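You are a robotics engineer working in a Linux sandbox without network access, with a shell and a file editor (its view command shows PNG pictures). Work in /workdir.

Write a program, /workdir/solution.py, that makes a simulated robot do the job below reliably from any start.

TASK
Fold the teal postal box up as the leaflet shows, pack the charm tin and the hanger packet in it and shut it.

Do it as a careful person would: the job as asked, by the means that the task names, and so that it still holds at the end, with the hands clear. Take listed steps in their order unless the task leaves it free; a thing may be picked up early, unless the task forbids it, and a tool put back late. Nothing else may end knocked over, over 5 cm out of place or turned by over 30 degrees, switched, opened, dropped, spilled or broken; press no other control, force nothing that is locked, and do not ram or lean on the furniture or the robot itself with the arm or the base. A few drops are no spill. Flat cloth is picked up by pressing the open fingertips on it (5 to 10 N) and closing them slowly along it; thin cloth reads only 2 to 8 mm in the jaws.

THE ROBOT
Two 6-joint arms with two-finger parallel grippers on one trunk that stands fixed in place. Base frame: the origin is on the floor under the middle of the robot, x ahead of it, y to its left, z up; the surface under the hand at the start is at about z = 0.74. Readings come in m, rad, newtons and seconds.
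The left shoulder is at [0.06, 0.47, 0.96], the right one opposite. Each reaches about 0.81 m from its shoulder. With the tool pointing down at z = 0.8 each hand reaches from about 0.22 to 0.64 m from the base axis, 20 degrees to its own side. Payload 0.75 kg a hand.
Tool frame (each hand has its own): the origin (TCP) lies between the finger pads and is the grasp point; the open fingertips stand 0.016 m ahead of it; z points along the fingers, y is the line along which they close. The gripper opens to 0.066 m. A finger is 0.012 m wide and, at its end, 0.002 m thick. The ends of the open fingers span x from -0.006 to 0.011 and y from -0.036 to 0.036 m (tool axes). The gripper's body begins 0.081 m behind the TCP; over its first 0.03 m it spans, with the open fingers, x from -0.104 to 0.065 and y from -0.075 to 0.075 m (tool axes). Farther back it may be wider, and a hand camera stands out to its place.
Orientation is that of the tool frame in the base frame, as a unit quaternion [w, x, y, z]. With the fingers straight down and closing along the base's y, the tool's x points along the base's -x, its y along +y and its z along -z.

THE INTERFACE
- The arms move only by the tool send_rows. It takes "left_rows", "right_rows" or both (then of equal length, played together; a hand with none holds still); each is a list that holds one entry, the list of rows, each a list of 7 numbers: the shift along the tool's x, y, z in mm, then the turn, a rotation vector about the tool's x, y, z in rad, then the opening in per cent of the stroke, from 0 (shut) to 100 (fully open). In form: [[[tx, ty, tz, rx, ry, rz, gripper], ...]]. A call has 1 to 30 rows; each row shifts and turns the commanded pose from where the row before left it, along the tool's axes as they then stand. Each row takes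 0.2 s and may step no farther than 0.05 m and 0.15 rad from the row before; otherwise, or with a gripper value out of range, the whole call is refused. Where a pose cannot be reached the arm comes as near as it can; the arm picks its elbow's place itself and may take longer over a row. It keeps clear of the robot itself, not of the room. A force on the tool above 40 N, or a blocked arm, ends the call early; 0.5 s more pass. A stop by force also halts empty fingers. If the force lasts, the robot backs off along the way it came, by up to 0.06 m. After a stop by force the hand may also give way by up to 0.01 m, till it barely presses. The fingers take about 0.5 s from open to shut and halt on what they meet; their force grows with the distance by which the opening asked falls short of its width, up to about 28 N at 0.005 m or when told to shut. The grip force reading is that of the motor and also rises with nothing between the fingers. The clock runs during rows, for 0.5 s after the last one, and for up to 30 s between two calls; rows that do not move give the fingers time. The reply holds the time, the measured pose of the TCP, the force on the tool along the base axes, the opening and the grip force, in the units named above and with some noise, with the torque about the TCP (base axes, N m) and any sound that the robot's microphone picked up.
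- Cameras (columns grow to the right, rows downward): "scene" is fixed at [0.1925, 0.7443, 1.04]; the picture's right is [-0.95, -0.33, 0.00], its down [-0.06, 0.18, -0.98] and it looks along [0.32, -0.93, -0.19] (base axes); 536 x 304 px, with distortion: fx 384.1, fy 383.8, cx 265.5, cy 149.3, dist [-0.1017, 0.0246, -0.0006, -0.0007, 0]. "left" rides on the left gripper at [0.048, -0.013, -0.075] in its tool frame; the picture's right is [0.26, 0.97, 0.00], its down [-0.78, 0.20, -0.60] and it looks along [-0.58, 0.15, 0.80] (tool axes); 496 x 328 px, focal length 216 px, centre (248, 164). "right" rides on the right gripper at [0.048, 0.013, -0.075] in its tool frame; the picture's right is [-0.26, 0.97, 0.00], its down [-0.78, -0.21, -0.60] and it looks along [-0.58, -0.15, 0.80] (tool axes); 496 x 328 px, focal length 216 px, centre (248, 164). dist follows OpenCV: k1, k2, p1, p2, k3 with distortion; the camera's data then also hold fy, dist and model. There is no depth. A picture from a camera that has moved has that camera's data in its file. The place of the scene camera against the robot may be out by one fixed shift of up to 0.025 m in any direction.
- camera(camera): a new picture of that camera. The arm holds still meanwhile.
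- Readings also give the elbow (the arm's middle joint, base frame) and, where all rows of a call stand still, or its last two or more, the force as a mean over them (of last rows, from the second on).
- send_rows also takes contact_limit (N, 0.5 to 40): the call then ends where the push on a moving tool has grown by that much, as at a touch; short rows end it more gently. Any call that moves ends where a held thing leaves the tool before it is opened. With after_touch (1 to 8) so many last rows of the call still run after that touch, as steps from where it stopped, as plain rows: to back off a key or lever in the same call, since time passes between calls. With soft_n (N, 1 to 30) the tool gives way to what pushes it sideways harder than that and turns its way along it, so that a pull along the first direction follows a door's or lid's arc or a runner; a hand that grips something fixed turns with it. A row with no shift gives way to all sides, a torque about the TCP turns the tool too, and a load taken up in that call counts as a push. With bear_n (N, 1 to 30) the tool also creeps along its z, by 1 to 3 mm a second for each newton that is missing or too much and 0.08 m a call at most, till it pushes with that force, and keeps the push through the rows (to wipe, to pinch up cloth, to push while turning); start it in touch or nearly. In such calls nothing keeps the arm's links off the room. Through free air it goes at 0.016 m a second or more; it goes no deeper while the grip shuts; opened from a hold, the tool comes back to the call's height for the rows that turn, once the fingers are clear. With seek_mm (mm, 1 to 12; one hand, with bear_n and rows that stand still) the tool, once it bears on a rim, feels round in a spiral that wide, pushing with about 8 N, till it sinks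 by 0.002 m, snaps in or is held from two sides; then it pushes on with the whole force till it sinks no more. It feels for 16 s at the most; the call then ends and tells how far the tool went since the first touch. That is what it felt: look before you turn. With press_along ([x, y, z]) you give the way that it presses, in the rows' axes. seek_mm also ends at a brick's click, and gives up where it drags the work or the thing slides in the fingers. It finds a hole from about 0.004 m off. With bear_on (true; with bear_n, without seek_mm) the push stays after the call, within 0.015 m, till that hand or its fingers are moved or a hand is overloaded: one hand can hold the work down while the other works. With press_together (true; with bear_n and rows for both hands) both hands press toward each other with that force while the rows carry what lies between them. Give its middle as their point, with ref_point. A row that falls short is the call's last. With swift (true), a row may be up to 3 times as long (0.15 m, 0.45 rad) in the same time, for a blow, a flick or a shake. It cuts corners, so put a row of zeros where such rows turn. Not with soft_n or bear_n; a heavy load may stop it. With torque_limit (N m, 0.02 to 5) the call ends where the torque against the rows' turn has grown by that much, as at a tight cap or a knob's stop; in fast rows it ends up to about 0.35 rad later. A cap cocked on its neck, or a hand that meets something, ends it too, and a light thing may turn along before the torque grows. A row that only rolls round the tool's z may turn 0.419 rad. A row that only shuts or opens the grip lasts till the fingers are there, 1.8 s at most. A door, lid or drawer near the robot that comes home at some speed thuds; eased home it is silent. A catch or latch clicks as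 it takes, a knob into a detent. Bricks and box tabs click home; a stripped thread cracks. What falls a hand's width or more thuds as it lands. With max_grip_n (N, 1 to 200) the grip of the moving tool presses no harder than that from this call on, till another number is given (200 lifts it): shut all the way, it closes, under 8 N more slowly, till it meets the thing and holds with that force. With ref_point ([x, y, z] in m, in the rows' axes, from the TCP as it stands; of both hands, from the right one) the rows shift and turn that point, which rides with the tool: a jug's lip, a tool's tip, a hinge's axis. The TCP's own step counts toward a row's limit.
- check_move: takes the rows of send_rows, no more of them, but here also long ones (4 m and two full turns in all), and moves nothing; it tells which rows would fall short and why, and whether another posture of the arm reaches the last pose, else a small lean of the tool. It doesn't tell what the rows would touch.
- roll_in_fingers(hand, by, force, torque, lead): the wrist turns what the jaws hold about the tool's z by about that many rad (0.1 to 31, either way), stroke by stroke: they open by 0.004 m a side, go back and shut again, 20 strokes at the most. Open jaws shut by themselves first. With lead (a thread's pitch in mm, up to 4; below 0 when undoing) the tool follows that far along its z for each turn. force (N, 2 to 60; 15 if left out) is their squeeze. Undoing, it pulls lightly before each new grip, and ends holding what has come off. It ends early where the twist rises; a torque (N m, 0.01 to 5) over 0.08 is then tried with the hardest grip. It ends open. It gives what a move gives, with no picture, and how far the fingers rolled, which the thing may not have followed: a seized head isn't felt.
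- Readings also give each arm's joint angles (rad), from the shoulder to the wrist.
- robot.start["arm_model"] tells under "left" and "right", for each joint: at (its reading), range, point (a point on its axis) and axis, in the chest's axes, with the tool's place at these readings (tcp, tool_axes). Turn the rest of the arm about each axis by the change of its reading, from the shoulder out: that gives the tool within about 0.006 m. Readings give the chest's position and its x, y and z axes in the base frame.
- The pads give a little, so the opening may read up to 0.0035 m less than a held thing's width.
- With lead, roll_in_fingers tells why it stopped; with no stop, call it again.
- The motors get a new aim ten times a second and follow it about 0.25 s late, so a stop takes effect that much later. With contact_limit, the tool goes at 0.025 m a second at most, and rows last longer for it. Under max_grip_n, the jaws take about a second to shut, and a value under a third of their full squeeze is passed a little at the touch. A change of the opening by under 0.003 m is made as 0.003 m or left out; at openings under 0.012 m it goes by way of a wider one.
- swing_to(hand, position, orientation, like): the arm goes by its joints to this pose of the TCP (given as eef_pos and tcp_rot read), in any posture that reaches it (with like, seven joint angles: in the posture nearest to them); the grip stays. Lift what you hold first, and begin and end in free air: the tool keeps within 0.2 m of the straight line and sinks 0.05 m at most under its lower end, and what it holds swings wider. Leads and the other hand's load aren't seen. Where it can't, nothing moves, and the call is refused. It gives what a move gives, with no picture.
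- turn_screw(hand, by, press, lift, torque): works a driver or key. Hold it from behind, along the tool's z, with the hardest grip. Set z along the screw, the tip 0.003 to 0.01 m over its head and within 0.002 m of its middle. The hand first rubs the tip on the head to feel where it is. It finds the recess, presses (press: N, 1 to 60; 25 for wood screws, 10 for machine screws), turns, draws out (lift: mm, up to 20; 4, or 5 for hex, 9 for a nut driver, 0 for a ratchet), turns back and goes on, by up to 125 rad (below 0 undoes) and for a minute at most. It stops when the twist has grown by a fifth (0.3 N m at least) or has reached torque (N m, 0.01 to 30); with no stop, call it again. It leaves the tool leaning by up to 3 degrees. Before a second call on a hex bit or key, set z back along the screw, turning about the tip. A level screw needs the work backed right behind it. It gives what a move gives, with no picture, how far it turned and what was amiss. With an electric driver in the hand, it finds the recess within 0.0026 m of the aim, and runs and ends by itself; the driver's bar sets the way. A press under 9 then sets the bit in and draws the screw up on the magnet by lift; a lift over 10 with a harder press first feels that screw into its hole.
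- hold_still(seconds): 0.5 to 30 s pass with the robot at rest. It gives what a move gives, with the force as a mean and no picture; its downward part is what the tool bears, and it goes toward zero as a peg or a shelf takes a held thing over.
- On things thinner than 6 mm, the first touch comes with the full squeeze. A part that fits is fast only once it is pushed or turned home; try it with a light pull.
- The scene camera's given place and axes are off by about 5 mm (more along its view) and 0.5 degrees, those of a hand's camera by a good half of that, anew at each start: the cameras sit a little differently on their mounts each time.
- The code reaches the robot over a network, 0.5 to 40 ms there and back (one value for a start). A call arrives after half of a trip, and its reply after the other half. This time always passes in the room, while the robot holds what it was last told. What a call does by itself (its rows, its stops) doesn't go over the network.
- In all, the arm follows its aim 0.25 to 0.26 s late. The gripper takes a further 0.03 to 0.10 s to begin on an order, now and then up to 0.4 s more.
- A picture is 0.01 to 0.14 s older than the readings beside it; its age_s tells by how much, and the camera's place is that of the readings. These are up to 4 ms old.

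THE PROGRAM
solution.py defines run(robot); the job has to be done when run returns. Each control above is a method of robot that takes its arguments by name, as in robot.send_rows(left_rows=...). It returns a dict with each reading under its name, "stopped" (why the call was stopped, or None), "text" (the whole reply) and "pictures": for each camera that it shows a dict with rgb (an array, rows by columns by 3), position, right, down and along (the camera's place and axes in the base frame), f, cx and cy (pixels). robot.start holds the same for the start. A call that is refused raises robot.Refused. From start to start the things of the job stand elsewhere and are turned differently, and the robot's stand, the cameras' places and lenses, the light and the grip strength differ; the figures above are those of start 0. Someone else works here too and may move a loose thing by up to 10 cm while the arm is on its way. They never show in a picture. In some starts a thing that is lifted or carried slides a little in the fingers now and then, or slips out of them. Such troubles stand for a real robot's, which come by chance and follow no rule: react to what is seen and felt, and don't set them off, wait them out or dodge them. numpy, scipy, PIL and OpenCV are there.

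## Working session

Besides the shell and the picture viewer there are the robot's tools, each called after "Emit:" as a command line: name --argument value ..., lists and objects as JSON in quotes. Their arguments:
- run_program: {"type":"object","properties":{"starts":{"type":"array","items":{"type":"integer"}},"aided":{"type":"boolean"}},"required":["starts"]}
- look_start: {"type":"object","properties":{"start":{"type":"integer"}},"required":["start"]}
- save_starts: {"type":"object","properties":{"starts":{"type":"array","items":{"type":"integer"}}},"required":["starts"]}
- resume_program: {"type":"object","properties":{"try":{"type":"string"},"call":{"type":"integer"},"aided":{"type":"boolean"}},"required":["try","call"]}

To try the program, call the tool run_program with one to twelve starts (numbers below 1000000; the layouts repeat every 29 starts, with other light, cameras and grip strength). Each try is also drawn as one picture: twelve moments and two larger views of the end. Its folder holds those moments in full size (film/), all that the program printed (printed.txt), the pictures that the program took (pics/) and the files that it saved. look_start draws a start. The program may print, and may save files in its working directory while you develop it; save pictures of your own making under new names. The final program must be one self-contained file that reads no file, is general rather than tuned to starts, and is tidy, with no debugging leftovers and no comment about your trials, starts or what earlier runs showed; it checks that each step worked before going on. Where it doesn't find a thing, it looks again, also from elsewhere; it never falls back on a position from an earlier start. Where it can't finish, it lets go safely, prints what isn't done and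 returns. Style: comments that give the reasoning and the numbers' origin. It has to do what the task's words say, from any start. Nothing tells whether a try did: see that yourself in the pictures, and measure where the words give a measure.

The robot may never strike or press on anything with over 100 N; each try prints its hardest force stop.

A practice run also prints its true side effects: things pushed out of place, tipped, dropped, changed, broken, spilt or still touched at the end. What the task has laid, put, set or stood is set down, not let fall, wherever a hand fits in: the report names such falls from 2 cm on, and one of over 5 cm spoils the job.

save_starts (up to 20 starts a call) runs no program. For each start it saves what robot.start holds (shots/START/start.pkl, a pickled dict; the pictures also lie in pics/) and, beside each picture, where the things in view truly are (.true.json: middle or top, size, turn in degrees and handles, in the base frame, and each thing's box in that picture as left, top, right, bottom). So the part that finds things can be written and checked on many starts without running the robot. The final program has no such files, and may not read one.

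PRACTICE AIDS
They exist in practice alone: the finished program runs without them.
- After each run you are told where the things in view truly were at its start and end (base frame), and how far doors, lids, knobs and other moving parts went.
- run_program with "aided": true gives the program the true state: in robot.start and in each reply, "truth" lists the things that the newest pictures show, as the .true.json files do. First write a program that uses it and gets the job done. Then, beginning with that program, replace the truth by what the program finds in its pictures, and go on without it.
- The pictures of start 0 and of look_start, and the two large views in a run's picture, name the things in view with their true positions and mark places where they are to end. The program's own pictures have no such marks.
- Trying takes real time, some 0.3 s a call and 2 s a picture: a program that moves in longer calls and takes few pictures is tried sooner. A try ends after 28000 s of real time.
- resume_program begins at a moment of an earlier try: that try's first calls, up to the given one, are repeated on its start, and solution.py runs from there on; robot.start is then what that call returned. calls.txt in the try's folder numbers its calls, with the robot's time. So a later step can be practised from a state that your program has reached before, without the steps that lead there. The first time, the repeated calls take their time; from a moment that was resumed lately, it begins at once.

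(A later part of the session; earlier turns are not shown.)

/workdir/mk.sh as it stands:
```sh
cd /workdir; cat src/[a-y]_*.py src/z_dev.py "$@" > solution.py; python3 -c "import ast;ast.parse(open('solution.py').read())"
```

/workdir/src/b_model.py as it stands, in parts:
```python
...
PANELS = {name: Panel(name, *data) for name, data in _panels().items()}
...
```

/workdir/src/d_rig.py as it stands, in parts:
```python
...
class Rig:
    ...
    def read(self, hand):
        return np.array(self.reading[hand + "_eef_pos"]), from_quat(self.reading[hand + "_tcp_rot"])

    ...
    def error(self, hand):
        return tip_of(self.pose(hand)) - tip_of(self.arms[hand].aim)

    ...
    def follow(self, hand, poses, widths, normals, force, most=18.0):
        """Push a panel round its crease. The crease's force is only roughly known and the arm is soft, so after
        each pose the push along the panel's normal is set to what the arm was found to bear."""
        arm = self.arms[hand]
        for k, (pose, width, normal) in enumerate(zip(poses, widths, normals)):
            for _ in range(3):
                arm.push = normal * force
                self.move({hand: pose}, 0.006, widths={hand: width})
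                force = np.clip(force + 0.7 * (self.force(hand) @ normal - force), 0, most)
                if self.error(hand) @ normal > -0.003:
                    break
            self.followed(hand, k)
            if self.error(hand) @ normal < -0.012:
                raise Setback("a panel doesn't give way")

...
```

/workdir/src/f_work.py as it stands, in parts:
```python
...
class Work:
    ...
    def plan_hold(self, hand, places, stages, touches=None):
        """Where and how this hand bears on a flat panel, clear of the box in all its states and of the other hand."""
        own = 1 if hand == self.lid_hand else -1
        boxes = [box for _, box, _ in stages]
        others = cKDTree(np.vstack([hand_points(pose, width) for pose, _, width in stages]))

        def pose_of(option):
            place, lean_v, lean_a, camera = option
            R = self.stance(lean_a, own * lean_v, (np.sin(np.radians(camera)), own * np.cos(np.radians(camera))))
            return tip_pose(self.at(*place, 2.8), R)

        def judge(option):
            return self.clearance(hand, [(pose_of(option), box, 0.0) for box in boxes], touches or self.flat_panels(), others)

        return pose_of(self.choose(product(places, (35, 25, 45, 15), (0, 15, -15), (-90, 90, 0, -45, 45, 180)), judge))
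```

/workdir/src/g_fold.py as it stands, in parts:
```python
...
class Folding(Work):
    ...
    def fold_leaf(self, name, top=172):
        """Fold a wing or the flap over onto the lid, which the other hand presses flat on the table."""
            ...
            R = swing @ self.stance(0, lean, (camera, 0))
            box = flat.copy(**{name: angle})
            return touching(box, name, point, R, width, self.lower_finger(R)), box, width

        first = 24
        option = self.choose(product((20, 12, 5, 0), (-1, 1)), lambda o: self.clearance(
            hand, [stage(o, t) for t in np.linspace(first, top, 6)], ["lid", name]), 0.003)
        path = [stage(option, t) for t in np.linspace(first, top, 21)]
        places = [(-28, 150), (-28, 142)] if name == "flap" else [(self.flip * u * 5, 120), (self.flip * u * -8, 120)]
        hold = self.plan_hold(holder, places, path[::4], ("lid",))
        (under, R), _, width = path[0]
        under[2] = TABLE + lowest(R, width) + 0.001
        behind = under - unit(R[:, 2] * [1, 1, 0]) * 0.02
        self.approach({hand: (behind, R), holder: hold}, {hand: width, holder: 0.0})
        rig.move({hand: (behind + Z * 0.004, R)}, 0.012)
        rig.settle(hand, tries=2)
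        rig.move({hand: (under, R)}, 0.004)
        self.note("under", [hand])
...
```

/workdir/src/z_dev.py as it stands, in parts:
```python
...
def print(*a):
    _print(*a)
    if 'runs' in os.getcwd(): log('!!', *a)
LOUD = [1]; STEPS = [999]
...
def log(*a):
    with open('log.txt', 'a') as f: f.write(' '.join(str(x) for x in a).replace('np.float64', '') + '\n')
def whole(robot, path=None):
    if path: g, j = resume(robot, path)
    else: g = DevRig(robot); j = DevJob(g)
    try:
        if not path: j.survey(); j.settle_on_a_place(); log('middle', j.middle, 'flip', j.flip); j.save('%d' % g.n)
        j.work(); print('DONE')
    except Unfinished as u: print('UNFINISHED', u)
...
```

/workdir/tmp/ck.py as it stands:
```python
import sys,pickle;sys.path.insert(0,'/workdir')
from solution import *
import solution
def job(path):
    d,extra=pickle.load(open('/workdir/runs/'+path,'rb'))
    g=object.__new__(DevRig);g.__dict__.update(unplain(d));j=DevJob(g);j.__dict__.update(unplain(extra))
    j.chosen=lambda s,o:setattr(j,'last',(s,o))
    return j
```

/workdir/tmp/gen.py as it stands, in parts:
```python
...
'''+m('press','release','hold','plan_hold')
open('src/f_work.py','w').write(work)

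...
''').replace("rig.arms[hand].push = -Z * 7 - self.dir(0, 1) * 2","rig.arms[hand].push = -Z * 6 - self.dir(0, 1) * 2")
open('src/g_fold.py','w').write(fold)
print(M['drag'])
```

```bash
cd /workdir; cat src/i_pack.py; cat > tmp/e.py <<'E'
def run(robot):
    LOUD[0]=2;STEPS[0]=12;whole(robot,'071_start10/ck_630.pkl')
E
sh mk.sh tmp/e.py
```

```text
# ---------------------------------------------------------------- carrying the tin and the packet
def grasp(place, heading, lean):
    """Fingertips 5 mm over a thing's foot; they close across heading, and the hand leans along it."""
    return tip_pose(place + Z * 0.005, rot(Z, heading) @ rot(Y, lean) @ DOWN)


class Packing(Work):
    def plan_carry(self, thing, goals, height, detours=()):
        """Hand, poses from the grasp to the release, and goal for the easiest way that has room."""
        opening = thing.width + 0.008
        headings = range(0, 360, 30) if thing.round else np.degrees(thing.turn) + vec(0, 180)
        flat, options = self.flat_panels(), []

        def room(hand, place, heading, lean, width):
            return min(self.clearance(hand, [(grasp(place, heading, lean), self.box, width)], flat), 0.006)

        for hand, lean in product(HANDS, (0, 12, -12, 22, -22)):
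            picks = {h: room(hand, thing.place, h, lean, STROKE) for h in headings}
            if max(picks.values()) < 0:
                continue
            puts = {(k, h): room(hand, goal, h, lean, opening) for k, goal in enumerate(goals) for h in range(0, 360, 30)}
            for (start, a), ((k, end), b) in product(picks.items(), puts.items()):
                turn = (end - start + 180) % 360 - 180
                if min(a, b) > 0:
                    options.append((abs(lean) / 20 + abs(turn) / 90 + k / 2 - min(a, b) * 500, hand, lean, start, turn, k))

        def stages(option):
            (_, hand, lean, start, turn, k), detour = option
            corners = np.array([thing.place, *detour, goals[k]])
            corners[:, 2] = TABLE + height
            gone = np.r_[0, np.cumsum(np.linalg.norm(np.diff(corners, axis=0), axis=1))] + 1e-6 * np.arange(len(corners))
            stops = np.union1d(gone, np.linspace(0, gone[-1], int(gone[-1] / 0.03 + abs(turn) / 30) + 2))
            places = np.column_stack([np.interp(stops, gone, column) for column in corners.T])
            turns = turn * stops / gone[-1]
            return [(thing.place, 0), *zip(places, turns), (goals[k], turn)]

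        def poses(option):
            return [grasp(place, option[0][3] + turn, option[0][2]) for place, turn in stages(option)]

        def judge(option):
            load = np.vstack([thing.outline(place, thing.turn + np.radians(turn)) for place, turn in stages(option)[1:-1]])
            gap = min(gap_to_box(load, self.box), self.site.gap_to_leaflet(load), gap_to_stand(load)) - 0.003
            return gap - 0.01 if gap < 0 else min(gap, self.clearance(option[0][1], [(p, self.box, opening) for p in poses(option)], flat))

        best = self.choose(product(sorted(options)[:40], [(), *detours]), judge, 0.002)
        return best[0][1], poses(best), goals[best[0][5]], np.radians(best[0][4])

    def hover(self, hand, pose, width):
        rig = self.rig
        above = pose[0] + Z * 0.07, pose[1]
        high = vec(*above[0][:2], max(above[0][2], self.box.corners()[:, 2].max() + 0.04)), pose[1]
        rig.travel({hand: high, self.other(hand): self.aside(self.other(hand), rig.arms[self.other(hand)].aim)}, {hand: width})
        rig.move({hand: above})

    def holds(self, hand, thing):
        if not -0.005 < self.rig.width(hand) - thing.width < 0.004:
            raise Setback("the %s isn't in the fingers" % thing.name)

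    def carry(self, thing, goals, height, detours=()):
        """Take the thing and set it down on one of the goals."""
        rig, self.carried = self.rig, thing
        hand, poses, goal, turn = self.plan_carry(thing, goals, height, detours)
        self.hover(hand, poses[0], STROKE)
        was, was_turned = thing.place, thing.turn
        self.spot(thing, hand)
        change = wrap(2 * (thing.turn - was_turned)) / 2
        if np.linalg.norm(thing.place - was) > 0.015 or abs(change) > 0.3:
            raise Setback("the %s has been moved" % thing.name)
        p, R = tip_pose(thing.place + Z * 0.005, rz(change) @ poses[0][1])
        rig.move({hand: (p + Z * 0.02, R)}, 0.012)
        rig.settle(hand, tries=2)
        rig.move({hand: (p + Z * 0.005, R)}, 0.004)
        if rig.error(hand)[2] > 0.004:
            raise Setback("a finger has come down on the %s" % thing.name)
        rig.move({hand: (p, R)}, 0.004)
        self.note("at", [hand])
        rig.grip(hand, 0.0, max_grip_n=8)
        self.holds(hand, thing)
        self.note("got %.1f" % (rig.width(hand) * 1000), [hand])
        thing.place = None
        rig.move({hand: poses[1]}, 0.008)
        rig.move({hand: poses[2:-1]}, 0.012, 0.08)
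        self.holds(hand, thing)
        p, R = poses[-1]
        rig.settle(hand, tries=1)
        rig.move({hand: (p + Z * 0.008, R)}, 0.006)
        rig.move({hand: (p - Z * 0.001, R)}, 0.002)
        self.note("put", [hand])
        rig.grip(hand, thing.width + 0.008)
        thing.place, thing.turn = goal, thing.turn + turn
        rig.move({hand: (p + Z * 0.05, R)}, 0.008)
        rig.move({hand: (p + Z * 0.07, R)}, widths={hand: STROKE}, rows=2)
        self.carried = None
        self.spot(thing, hand)
        rig.move({hand: (vec(*p[:2], max(p[2] + 0.07, self.box.corners()[:, 2].max() + 0.04)), R)})

    def in_the_way(self, points, stages):
        """How far the points lie inside the ground that the blank sweeps over and that the hands need."""
        x, y = points[..., 0], self.flip * (points[..., 1] - self.middle)
        depth = np.maximum(np.min([x - 0.22, 0.52 - x, y + 0.18, 0.19 - y], axis=0), np.min([x - 0.29, 0.48 - x, y, 0.32 - y], axis=0))
        for stage in stages:
            u, v, _ = np.moveaxis(stage.local(points), -1, 0) / 1000
            depth = np.maximum(depth, np.min([0.116 - abs(u), v + 0.137, 0.222 - v, (0.288 - abs(u) - abs(v - 0.042) * 1.15) * 0.66], axis=0))
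        return depth

    def park(self, thing, stages):
        """Move the thing to the nearest spot of the table where it is out of the way."""
        spots = Plan((0.4, 0), (0.18, 0.44), 0.01, TABLE).points.reshape(-1, 3)
        free = np.minimum(-self.in_the_way(spots, stages) - 0.012, self.site.inside(spots) - 0.012) - thing.radius
        for other in self.things:
            if other is not thing:
                free = np.minimum(free, np.linalg.norm(spots - other.place, axis=1) - 0.095)
        cost = np.linalg.norm(spots - thing.place, axis=1) - 30 * np.minimum(free, 0.003)
        goals = []
        for spot in spots[np.argsort(cost)[:300]]:
            if len(goals) < 4 and all(np.linalg.norm(spot - goal) > 0.06 for goal in goals):
                goals.append(spot)
        self.carry(thing, goals, max(0.028, min(self.box.corners()[:, 2].max() - TABLE + 0.011, 0.051)))

    def packed(self, thing):
        if thing.place is None:
            return False
        a, v, _ = np.abs(self.box.local(thing.outline(thing.place, thing.turn))).max(0)
        return a < 68 and v < 40

    def pack(self, thing):
        """Set the thing on the box's floor, in the half that the other one leaves free."""
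        inside = [self.local(t.place)[0] for t in self.things if t is not thing and self.packed(t)]
        goals = [self.at(a, 1.5, 2.8) for a in (-31, 31) if all(a * b < 0 for b in inside)]
        behind = max(self.local(thing.place)[1], 60)
        detours = [(self.at(a, behind, 0), self.at(a, 15, 0)) for a in (-120, 120)]
        self.carry(thing, goals, 0.051, detours)
```

Emit:
resume_program --try "071_start10" --call 630 --aided true

```text
start 10: the program crashed; ended at 796 s after 0 calls; force stops 0; side effects: none; picture: runs/072_start10/film.png
truly, at the start (base frame, m): teal postal box middle [0.332, -0.012, 0.741], turned -106.0 degrees; charm tin middle [0.35, 0.272, 0.748], turned -37.0 degrees; teal postal box inside top [0.333, -0.012, 0.743], turned -106.0 degrees; hanger packet middle [0.331, -0.245, 0.748], turned -1.0 degrees; teal postal box left side middle [0.358, 0.081, 0.741], turned to 0.0 degrees (shut 90.0, open 0.0); teal postal box left front ear middle [0.285, 0.101, 0.741], turned to -0.0 degrees (shut 90.0, open 0.0); teal postal box right back ear middle [0.376, -0.124, 0.741], turned to 0.0 degrees (shut 90.0, open 0.0); teal postal box left back ear middle [0.428, 0.061, 0.741], turned to 0.0 degrees (shut 90.0, open 0.0); teal postal box right lid wing middle [0.448, -0.133, 0.741], turned to 0.0 degrees (shut 90.0, open 0.0); teal postal box front wall middle [0.261, 0.008, 0.741], turned to -0.0 degrees (shut 90.0, open 0.0); teal postal box right side middle [0.306, -0.104, 0.741], turned to 0.0 degrees (shut 90.0, open 0.0); teal postal box wall top middle [0.239, 0.014, 0.741], turned to -0.0 degrees (shut 90.0, open 0.0); teal postal box inner wall middle [0.217, 0.02, 0.741], turned to 0.0 degrees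 (shut 90.0, open 0.0); teal postal box back wall middle [0.403, -0.032, 0.741], turned to -0.0 degrees (shut 90.0, open 0.0); teal postal box lid middle [0.469, -0.05, 0.741], turned to -0.0 degrees (shut 90.0, open 0.0); teal postal box left lid wing middle [0.494, 0.032, 0.741], turned to 0.0 degrees (shut 90.0, open 0.0)
truly, at the end (base frame, m): teal postal box middle [0.374, 0.015, 0.742], turned -177.0 degrees; charm tin middle [0.35, 0.272, 0.748], turned -37.0 degrees; teal postal box inside top [0.374, 0.014, 0.743], turned -177.0 degrees; hanger packet middle [0.241, -0.26, 0.748], turned -1.0 degrees; teal postal box wall top middle [0.371, 0.066, 0.781], turned to 79.1 degrees (shut 90.0, open 0.0); teal postal box lid flap middle [0.386, -0.186, 0.772], turned to 0.9 degrees (shut 90.0, open 0.0); teal postal box inner wall middle [0.371, 0.062, 0.763], turned to 99.6 degrees (shut 90.0, open 0.0); teal postal box front wall middle [0.37, 0.07, 0.761], turned to 89.3 degrees (shut 90.0, open 0.0); teal postal box lid middle [0.382, -0.125, 0.755], turned to 15.7 degrees (shut 90.0, open 0.0); teal postal box left side middle [0.45, 0.02, 0.761], turned to 90.3 degrees (shut 90.0, open 0.0); teal postal box left lid wing middle [0.468, -0.122, 0.755], turned to 0.1 degrees (shut 90.0, open 0.0); teal postal box right lid wing middle [0.296, -0.132, 0.755], turned to 0.1 degrees (shut 90.0, open 0.0); teal postal box left back ear middle [0.431, -0.033, 0.761], turned to 87.9 degrees (shut 90.0, open 0.0); teal postal box right back ear middle [0.323, -0.04, 0.761], turned to 85.9 degrees (shut 90.0, open 0.0); teal postal box back wall middle [0.378, -0.058, 0.742], turned to -0.0 degrees (shut 90.0, open 0.0); teal postal box right side middle [0.298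, 0.011, 0.761], turned to 90.7 degrees (shut 90.0, open 0.0)
truly, parts that move: teal postal box left side turns from 90 (shut) to 0 (open) degrees: 0 at the start, 0 to 90.3 on the way, 90.3 at the end; teal postal box left front ear turns from 90 (shut) to 0 (open) degrees: -0 at the start, -0 to 90.1 on the way, 89.5 at the end; teal postal box right back ear turns from 90 (shut) to 0 (open) degrees: 0 at the start, 0 to 85.9 on the way, 85.9 at the end; teal postal box left back ear turns from 90 (shut) to 0 (open) degrees: 0 at the start, 0 to 88 on the way, 87.9 at the end; teal postal box right lid wing turns from 90 (shut) to 0 (open) degrees: 0 at the start, 0 to 0.1 on the way, 0.1 at the end; teal postal box front wall turns from 90 (shut) to 0 (open) degrees: -0 at the start, -0 to 90.7 on the way, 89.3 at the end; teal postal box right side turns from 90 (shut) to 0 (open) degrees: 0 at the start, 0 to 90.8 on the way, 90.7 at the end; teal postal box wall top turns from 90 (shut) to 0 (open) degrees: -0 at the start, -0 to 79.5 on the way, 79.1 at the end
Traceback (most recent call last):
  File "solution.py", line 2165, in run
    LOUD[0]=2;STEPS[0]=12;whole(robot,'071_start10/ck_630.pkl')
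                          ~~~~~^^^^^^^^^^^^^^^^^^^^^^^^^^^^^^^^
  File "solution.py", line 2149, in whole
    j.work(); print('DONE')
    ~~~~~~^^
  File "solution.py", line 2016, in work
    self.fold("a wing", leaf_is("wing" + tag, 89), (x, -0.06, 0.012), lambda: self.fold_leaf("wing" + tag),
    ~~~~~~~~~^^^^^^^^^^^^^^^^^^^^^^^^^^^^^^^^^^^^^^^^^^^^^^^^^^^^^^^^^^^^^^^^^^^^^^^^^^^^^^^^^^^^^^^^^^^^^^
  File "solution.py", line 1987, in fold
    self.achieve("folding " + what, done, placed_step, **options)
    ~~~~~~~~~~~~^^^^^^^^^^^^^^^^^^^^^^^^^^^^^^^^^^^^^^^^^^^^^^^^^
  File "solution.py", line 2139, in achieve
    Job.achieve(self, what, done, loud, *a, **k)
    ~~~~~~~~~~~^^^^^^^^^^^^^^^^^^^^^^^^^^^^^^^^^
  File "solution.py", line 1954, in achieve
    step()
    ~~~~^^
  File "solution.py", line 2138, in loud
    step()
    ~~~~^^
  File "solution.py", line 1985, in placed_step
    self.bring(*place)
    ~~~~~~~~~~^^^^^^^^
  File "solution.py", line 1980, in bring
    self.achieve("sliding the box into reach", lambda: off() < 1, step, 9, lambda: off() < 2.5)
    ~~~~~~~~~~~~^^^^^^^^^^^^^^^^^^^^^^^^^^^^^^^^^^^^^^^^^^^^^^^^^^^^^^^^^^^^^^^^^^^^^^^^^^^^^^^
  File "solution.py", line 2139, in achieve
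    Job.achieve(self, what, done, loud, *a, **k)
    ~~~~~~~~~~~^^^^^^^^^^^^^^^^^^^^^^^^^^^^^^^^^
  File "solution.py", line 1954, in achieve
    step()
    ~~~~^^
  File "solution.py", line 2138, in loud
    step()
    ~~~~^^
  File "solution.py", line 1978, in step
    (self.drag if self.handles() else self.slide)(self.placed(x, lid_y))
                  ~~~~~~~~~~~~^^
  File "solution.py", line 1676, in handles
    return [("front", (0, -76, 3.3))] * self.rolled() + sides
           ~~~~~~~~~~~~~~~~~~~~~~~~~~~^~~~~~~~~~~~~~~
TypeError: can't multiply sequence by non-int of type 'numpy.bool'
```

```bash
cd /workdir; grep -v "^     k\|  fit" runs/072_start10/log.txt | cut -c1-170 | head -90
```

```text
== folding a wing #630
== sliding the box into reach #630
```

```bash
cd /workdir; sed -i 's/return \[("front", (0, -76, 3.3))\] \* self.rolled() + sides/return [("front", (0, -76, 3.3))] + sides if self.rolled() else sides/' src/h_shift.py; sh mk.sh tmp/e.py
```

```text
(no output)
```

Emit:
resume_program --try "071_start10" --call 630 --aided true

```text
start 10: the program ran to its end; ended at 1340 s after 471 calls; force stops 0; side effects: none; picture: runs/073_start10/film.png
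truly, at the start (base frame, m): teal postal box middle [0.332, -0.012, 0.741], turned -106.0 degrees; charm tin middle [0.35, 0.272, 0.748], turned -37.0 degrees; teal postal box inside top [0.333, -0.012, 0.743], turned -106.0 degrees; hanger packet middle [0.331, -0.245, 0.748], turned -1.0 degrees; teal postal box left side middle [0.358, 0.081, 0.741], turned to 0.0 degrees (shut 90.0, open 0.0); teal postal box left front ear middle [0.285, 0.101, 0.741], turned to -0.0 degrees (shut 90.0, open 0.0); teal postal box right back ear middle [0.376, -0.124, 0.741], turned to 0.0 degrees (shut 90.0, open 0.0); teal postal box left back ear middle [0.428, 0.061, 0.741], turned to 0.0 degrees (shut 90.0, open 0.0); teal postal box right lid wing middle [0.448, -0.133, 0.741], turned to 0.0 degrees (shut 90.0, open 0.0); teal postal box front wall middle [0.261, 0.008, 0.741], turned to -0.0 degrees (shut 90.0, open 0.0); teal postal box right side middle [0.306, -0.104, 0.741], turned to 0.0 degrees (shut 90.0, open 0.0); teal postal box wall top middle [0.239, 0.014, 0.741], turned to -0.0 degrees (shut 90.0, open 0.0); teal postal box inner wall middle [0.217, 0.02, 0.741], turned to 0.0 degrees (shut 90.0, open 0.0); teal postal box back wall middle [0.403, -0.032, 0.741], turned to -0.0 degrees (shut 90.0, open 0.0); teal postal box lid middle [0.469, -0.05, 0.741], turned to -0.0 degrees (shut 90.0, open 0.0); teal postal box left lid wing middle [0.494, 0.032, 0.741], turned to 0.0 degrees (shut 90.0, open 0.0)
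truly, at the end (base frame, m): teal postal box inside top [0.378, 0.087, 0.743], turned -178.0 degrees; teal postal box wall top middle [0.377, 0.14, 0.78], turned to 93.0 degrees (shut 90.0, open 0.0); teal postal box lid middle [0.378, 0.082, 0.779], turned to 94.9 degrees (shut 90.0, open 0.0); teal postal box lid flap middle [0.377, 0.131, 0.762], turned to 84.4 degrees (shut 90.0, open 0.0); teal postal box front wall middle [0.377, 0.143, 0.761], turned to 89.2 degrees (shut 90.0, open 0.0); teal postal box inner wall middle [0.377, 0.136, 0.761], turned to 86.0 degrees (shut 90.0, open 0.0); teal postal box left side middle [0.454, 0.091, 0.761], turned to 90.3 degrees (shut 90.0, open 0.0); teal postal box back wall middle [0.38, 0.034, 0.761], turned to 87.0 degrees (shut 90.0, open 0.0); teal postal box right side middle [0.302, 0.087, 0.761], turned to 90.7 degrees (shut 90.0, open 0.0); box leaflet middle [0.677, -0.029, 0.873], turned -94.0 degrees
truly, parts that move: teal postal box left side turns from 90 (shut) to 0 (open) degrees: 0 at the start, 0 to 90.3 on the way, 90.3 at the end; teal postal box left front ear turns from 90 (shut) to 0 (open) degrees: -0 at the start, -0 to 89.5 on the way, 89.5 at the end; teal postal box right back ear turns from 90 (shut) to 0 (open) degrees: 0 at the start, 0 to 90 on the way, 89.3 at the end; teal postal box left back ear turns from 90 (shut) to 0 (open) degrees: 0 at the start, 0 to 90 on the way, 89.3 at the end; teal postal box right lid wing turns from 90 (shut) to 0 (open) degrees: 0 at the start, 0 to 172 on the way, 101.9 at the end; teal postal box front wall turns from 90 (shut) to 0 (open) degrees: -0 at the start, -0 to 90.7 on the way, 89.2 at the end; teal postal box right side turns from 90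 (shut) to 0 (open) degrees: 0 at the start, 0 to 90.7 on the way, 90.7 at the end; teal postal box wall top turns from 90 (shut) to 0 (open) degrees: -0 at the start, -0 to 95 on the way, 93 at the end
DONE
```

```bash
cd /workdir; grep -v "^     k\|  fit" runs/073_start10/log.txt | cut -c1-170 | head -90
```

```text
== folding a wing #630
== sliding the box into reach #630
  chose (('front', (0, -76, 3.3)), 0, 'left', -1) 0.023
  inspect #647 (0.360 0.063 -180) 
  chose (20, 1) 0.013
  chose (((-8.0), 120), 15, -15, 90) 0.012
under  #657 L [ 91.9 142.3  31.5] e[-2.4  1.2  0.4] F[ 3 -3 -4] 
held   #664 F [ -7.5 118.2   6.9] e[ 0.5 -1.8  1.2] F[  2   5 -31] L [ 93.8 143.   31.3] e[-0.6  1.9  0.3] F[ 2 -3 -3] (0.358 0.061 -177) lid=14 wingL=9 tilt9
leaf   #710 F [-26.3 124.1   7.9] e[-18.3   4.1   2.2] F[ 11  13 -39] L [ 69.3 191.    7.2] e[21.5 33.  -1.8] F[  1 -25 -32] tilt9
  inspect #723 (0.348 0.063 176) back=-1 lid=15 wingL=21 
== folding a wing #723
== sliding the box into reach #723
  chose (('front', (0, -76, 3.3)), 0, 'left', -1) 0.023
  inspect #740 (0.359 0.063 180) 
  chose (20, 1) 0.013
  chose (((-8.0), 120), 15, -15, 90) 0.013
under  #749 L [ 93.3 142.9  31.4] e[-1.1  1.8  0.4] F[ 3 -3 -3] 
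held   #756 F [ -7.9 119.5   5.4] e[ 0.1 -0.5  0.1] F[  1   1 -28] L [ 93.6 142.   31.3] e[-0.7  0.9  0.3] F[ 1 -2 -2] (0.359 0.060 -179) wingL=25 tilt12
leaf   #786 F [ -9.4 117.6   5.3] e[-1.4 -2.4  0. ] F[  4   7 -32] L [ 42.4 159.7   8.8] e[-5.4  1.7 -0.2] F[  6  -7 -12] tilt12
  inspect #799 wingL=103 
== folding a wing #799
== sliding the box into reach #799
  chose (('front', (0, -76, 3.3)), 0, 'left', -1) 0.023
  inspect #816 (0.390 0.062 -180) lid=15 
  chose (12, -1) 0.011
  chose (((-5.0), 120), 35, 0, -45) 0.005
under  #825 L [-98.9 140.   31.7] e[-1.5 -0.4  0.7] F[ 1 -1 -2] 
held   #832 F [ -6.1 115.7   6.4] e[-1.1 -4.3 -0.3] F[  6  11 -35] L [-98.  139.4  31.5] e[-0.6 -1.   0.5] F[0 1 0] (0.394 0.063 179) wingR=14 tilt13
leaf   #863 F [ -5.8 113.7   6.6] e[-0.8 -6.3 -0.2] F[  8  16 -38] L [-54.7 155.8   8.3] e[-6.9 -2.2 -0.6] F[ 3  0 -2] wingR=172 tilt12
  inspect #875 (0.395 0.067 179) wingR=103 
== folding the flap #875
  chose (20, -1) 0.019
  chose ((-28, 142), 35, 15, 90) 0.003
under  #885 L [ 26.9 196.   28.5] e[-1.1  0.2  0.7] F[ 2 -2 -2] 
held   #892 F [-28.3 139.    5.3] e[-0.3 -3.   0.1] F[  3   7 -32] L [ 28.5 196.4  27.9] e[0.5 0.6 0.1] F[ 0 -1  0] (0.393 0.069 -179) flap=6 bearL=88 tilt13
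leaf   #921 F [-28.  138.1   5.2] e[ 0.  -3.9  0. ] F[  4   8 -32] L [ 24.9 165.6  32.8] e[-3.1 -2.   0.3] F[ 2 -6 -4] flap=110 tilt13
  inspect #933 (0.389 0.072 -178) flap=66 
== folding the back wall #933
  chose -1 0.029
  chose ((0, 5), 25, 0, 180) 0.009
  inspect #972 (0.385 0.077 -178) back=17 lid=28 
== packing the charm tin #972
  chose (((-2.576059220199876), 'left', 0, 330, 0, 0), ()) 0.005
  charm tin #975 0.91 [352.5 270. ] 0 err [ 2.5 -2. ] 143 z0.748
at     #981 F [ -31.7 -198.2    4. ] e[-1.6 -1.  -1. ] F[1 1 1] 
got 48.6#983 F [ -33.7 -199.3    2.7] e[-3.6 -2.1 -2.3] F[2 1 2] 
put    #989 F [-33.1  -1.9   6.4] e[-2.1 -3.4 -0.4] F[ 3  5 -4] 
  charm tin #993 0.95 [359.3  72.9] 0 err [ 3.3 -2.1] 143 z0.751
  inspect #1001 
== packing the hanger packet #1001
  chose (((-0.2666666666666666), 'right', -22, (177.0), (-147.0), 0), (array([ 0.3, -0.3,  0.7]), array([0.3, 0.1, 0.7]))) 0.006
  hanger packet #1004 0.58 [ 238.5 -261.5] 0 err [-2.5 -1.5] 179 z0.748
at     #1010 L [-161.9  333.     4.7] e[-1.5  2.2 -0.3] F[ 1 -2 -1] 
got 35.2#1012 L [-161.5  331.2    3.8] e[-1.2  0.5 -1.2] F[0 0 4] 
put    #1019 L [31.9  1.3  9.4] e[ 0.9 -0.2  2.6] F[ 1 -2 -2] (0.386 0.079 -177) 
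  hanger packet #1023 0.72 [421.2  73.4] 30 err [ 9.2 -2.6] 30 z0.751
  inspect #1031 
== folding the lid shut #1031
  chose -1 0.024
  chose (45, -1) 0.012
nest   #1042 F [ -0.4 -53.   37.5] e[-0.4  1.5  2.5] F[  2   5 -22] L [ -3.3 206.7  44.1] e[-3.4 -2.3 -0.9] F[1 2 1] top=95 inner=85 
half   #1067 F [ -0.4 -52.7  37.3] e[-0.4  1.8  2.3] F[  1   5 -21] L [ 0.3  6.1 76.2] e[ 0.1 -2.3  2.6] F[-1  2  0] back=91 lid=56 bearR=90 
over   #1072 F [  0.3 -77.7  55.6] e[ 0.3 -0.4  0.6] F[ 1  1 -2] L [ 0.8  5.9 76.2] e[ 0.6 -2.4  2.5] F[-2  3  1] front=89 top=93 
tuck   #1074 F [ -1.4 -66.5  47.3] e[-1.4 -1.2  0.1] F[ 3  4 -3] L [-0.   5.5 74.4] e[-0.2 -2.8  0.8] F[-3  3  0] lid=58 flap=77 
tuck   #1076 F [ -1.2 -51.9  39.6] e[-1.2  0.5  0.2] F[ 1  4 -1] L [ 0.3  5.1 75.1] e[ 0.2 -3.2  1.4] F[-3  2  0] flap=111 
tuck   #1078 F [ -3.3 -51.1  19. ] e[-3.3  0.1 -0.2] F[ 3  6 -3] L [-1.5 -0.4 64.7] e[-1.6 -3.3  0.1] F[-3  2  0] lid=69 flap=109 
in     #1083 F [ -4.3 -51.4  18.1] e[-4.3 -0.3 -1.1] F[ 3  6 -2] L [-1.5 -3.3 57.6] e[-1.6 -2.7  1.9] F[-1  1 -3] lid=76 flap=113 
off    #1085 F [ -2.4 -74.3  45.6] e[-2.4 -2.6 -1.9] F[ 2  3 -2] L [ -8.3 -11.2  50.5] e[-8.4 -9.6 -0.6] F[-5 12  2] (0.378 0.092 -178) back=86 lid=88 flap=90 
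down   #1090 F [ -2.7 -74.4  45.8] e[-2.7 -2.7 -1.7] F[ 3  4 -2] L [-3.5 -7.  43.2] e[-3.6 -4.3  1.5] F[-1  4  1] (0.378 0.088 -178) lid=95 flap=84 
  inspect #1101 
!! DONE
```

View /workdir/runs/073_start10/film.png

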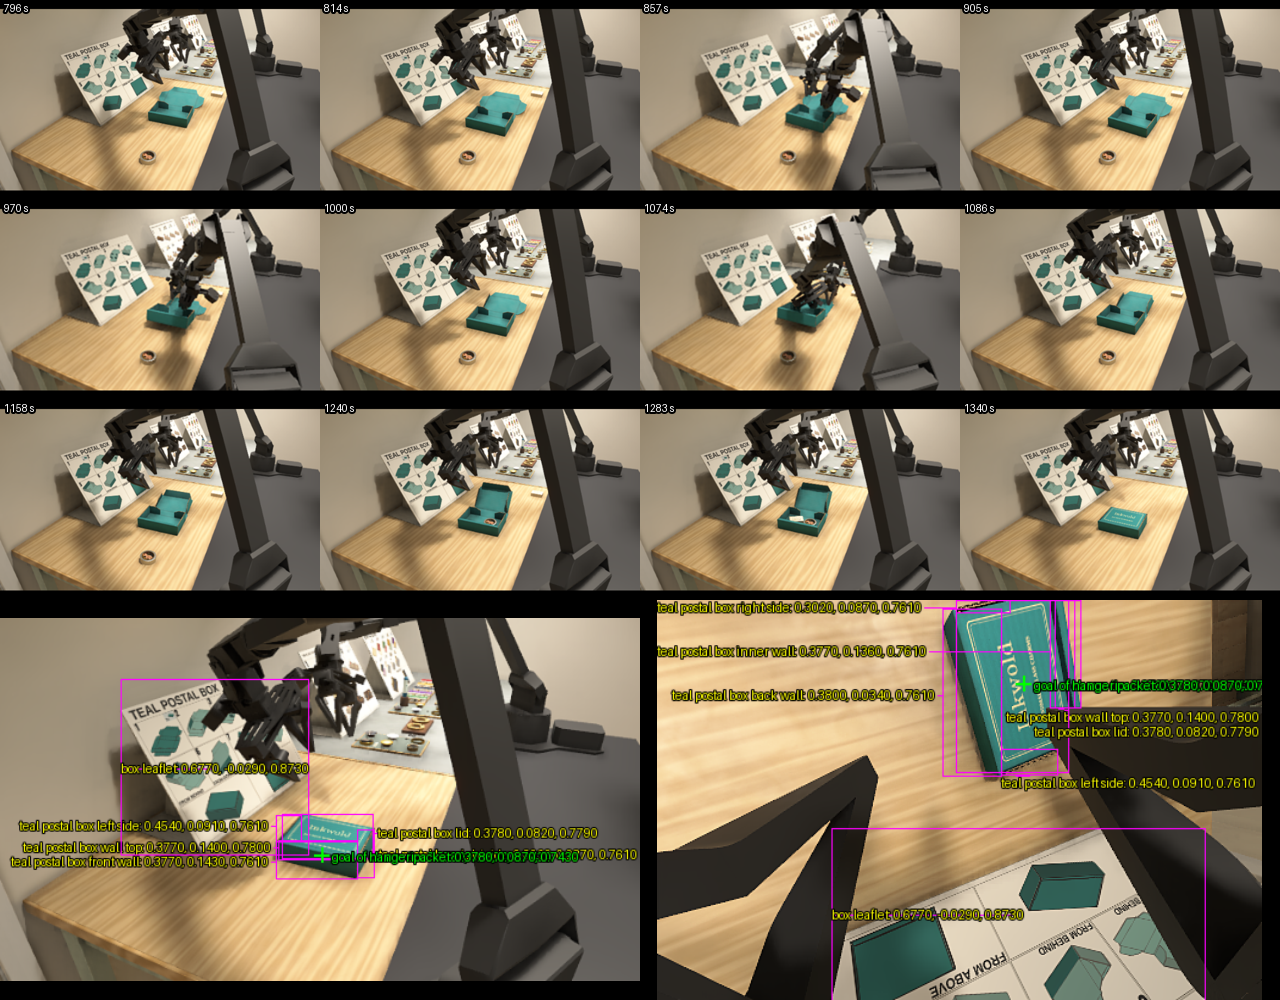

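```bash
cd /workdir; cp -r src tmp/src_073; sed -n '/#664/,/#723/p' runs/073_start10/log.txt | cut -c1-140
```

```text
held   #664 F [ -7.5 118.2   6.9] e[ 0.5 -1.8  1.2] F[  2   5 -31] L [ 93.8 143.   31.3] e[-0.6  1.9  0.3] F[ 2 -3 -3] (0.358 0.061 -177) li
     k0 #666 e[-0.1 -0.3  1.3] push[-2. -0.  5.] wingL=12 tilt9
     k3 #670 e[ 0.3 -3.9 -2.4] push[-6. -0.  6.] wingL=14 tilt6
     k6 #674 e[ -0.1 -10.3  -6.8] push[-7. -0.  3.] (0.361 0.058 179) wingL=24 tilt5
     k9 #679 e[  2.9 -15.9 -10.4] push[-5. -0. -0.] (0.362 0.057 177) wingL=42 tilt7
     k12 #689 e[ 11.  -24.3  -7.8] push[-6. -0. -2.] (0.367 0.053 173) lid=16 wingL=4 
     k15 #699 e[ 13.6 -30.   -6.4] push[-13.  -0. -13.] (0.368 0.049 170) wingL=-2 tilt2
     k18 #707 e[ 18.3 -32.9  -8.5] push[ -7.  -0. -17.] tilt8
leaf   #710 F [-26.3 124.1   7.9] e[-18.3   4.1   2.2] F[ 11  13 -39] L [ 69.3 191.    7.2] e[21.5 33.  -1.8] F[  1 -25 -32] tilt9
  fit [ 2.5 -4.3] -0.4 m0.84
  inspect #723 (0.348 0.063 176) back=-1 lid=15 wingL=21 
```

```bash
cd /workdir/tmp; cat > t2.py <<'E'
from ck import *
import time
class Done(Exception): pass
for ck,name in (('073_start10/ck_647.pkl','wingL'),('073_start10/ck_816.pkl','wingR')):
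    j=job(ck);orig=j.plan_hold
    def ph(hand,places,stages,touches=None):
        u=np.sign(PANELS[name].outward[0])*j.flip
        for a,v in ((0,160),(-10,160),(-20,160),(0,145),(-10,145),(-20,145),(5,132),(-10,132)):
            t=time.time()
            try: orig(hand,[(a*u,v)],stages,touches)
            except Setback: pass
            print(name,a,v,'%.3f'%j.last[0],j.last[1][1:],'%.1fs'%(time.time()-t))
        raise Done
    j.plan_hold=ph
    try: j.fold_leaf(name)
    except Done: pass
E
python3 t2.py
```

```text
wingL 0 160 0.005 (25, -15, 180) 2.8s
wingL -10 160 0.011 (25, -15, 180) 1.2s
wingL -20 160 0.003 (25, 0, 90) 3.5s
wingL 0 145 0.007 (25, -15, 180) 3.5s
wingL -10 145 0.010 (25, -15, 180) 2.0s
wingL -20 145 0.007 (15, -15, 180) 4.3s
wingL 5 132 0.004 (25, -15, 0) 4.6s
wingL -10 132 0.012 (15, -15, -90) 4.7s
wingR 0 160 -0.000 (35, 15, 180) 2.3s
wingR -10 160 -0.003 (35, 0, 180) 2.4s
wingR -20 160 0.002 (35, 0, 180) 2.3s
wingR 0 145 -0.001 (35, 15, 90) 3.1s
wingR -10 145 -0.001 (35, 0, -90) 3.0s
wingR -20 145 0.005 (25, 0, -90) 3.2s
wingR 5 132 0.004 (25, 0, 180) 4.2s
wingR -10 132 0.005 (35, 0, 0) 4.0s
```

```bash
cd /workdir; python3 - <<'E'
p='src/g_fold.py';s=open(p).read()
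s=s.replace('''        places = [(-28, 150), (-28, 142)] if name == "flap" else [(self.flip * u * 5, 120), (self.flip * u * -8, 120)]
''','''        places = [(self.flip * u * a, v) for a, v in ((5, 135), (0, 145), (-10, 135), (-20, 145), (-5, 120))]
        if name == "flap":
            places = [(-28, 150), (-28, 142)]
''')
open(p,'w').write(s)
p='src/f_work.py';s=open(p).read()
s=s.replace("(-90, 90, 0, -45, 45, 180)), judge))","(-90, 90, 0, -45, 45, 180)), judge, 0.004))")
open(p,'w').write(s)
p='src/d_rig.py';s=open(p).read()
s=s.replace("            if self.error(hand) @ normal < -0.012:\n","            if self.error(hand) @ normal < -0.012 or np.linalg.norm(self.error(hand)) > 0.02:\n")
open(p,'w').write(s)
E
cat > tmp/e.py <<'E'
def run(robot):
    LOUD[0]=1;STEPS[0]=60;whole(robot)
E
sh mk.sh tmp/e.py
cat > tmp/sl.sh <<'E'
# short log: steps, inspections and complaints
for d in /workdir/runs/$1_*; do echo "#### $(basename $d)"; grep -E "^==|inspect|^!!|^  #|surveyed|middle" $d/log.txt | sed 's/sliding the box into reach/slide/;s/folding //;s/  inspect //;s/^== //' | cut -c1-${2:-110} | awk '{ if ($0 ~ /^#/) printf " -> %s", $0; else printf "\n%s", $0 } END {print ""}'; done
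E
```

```text
(no output)
```

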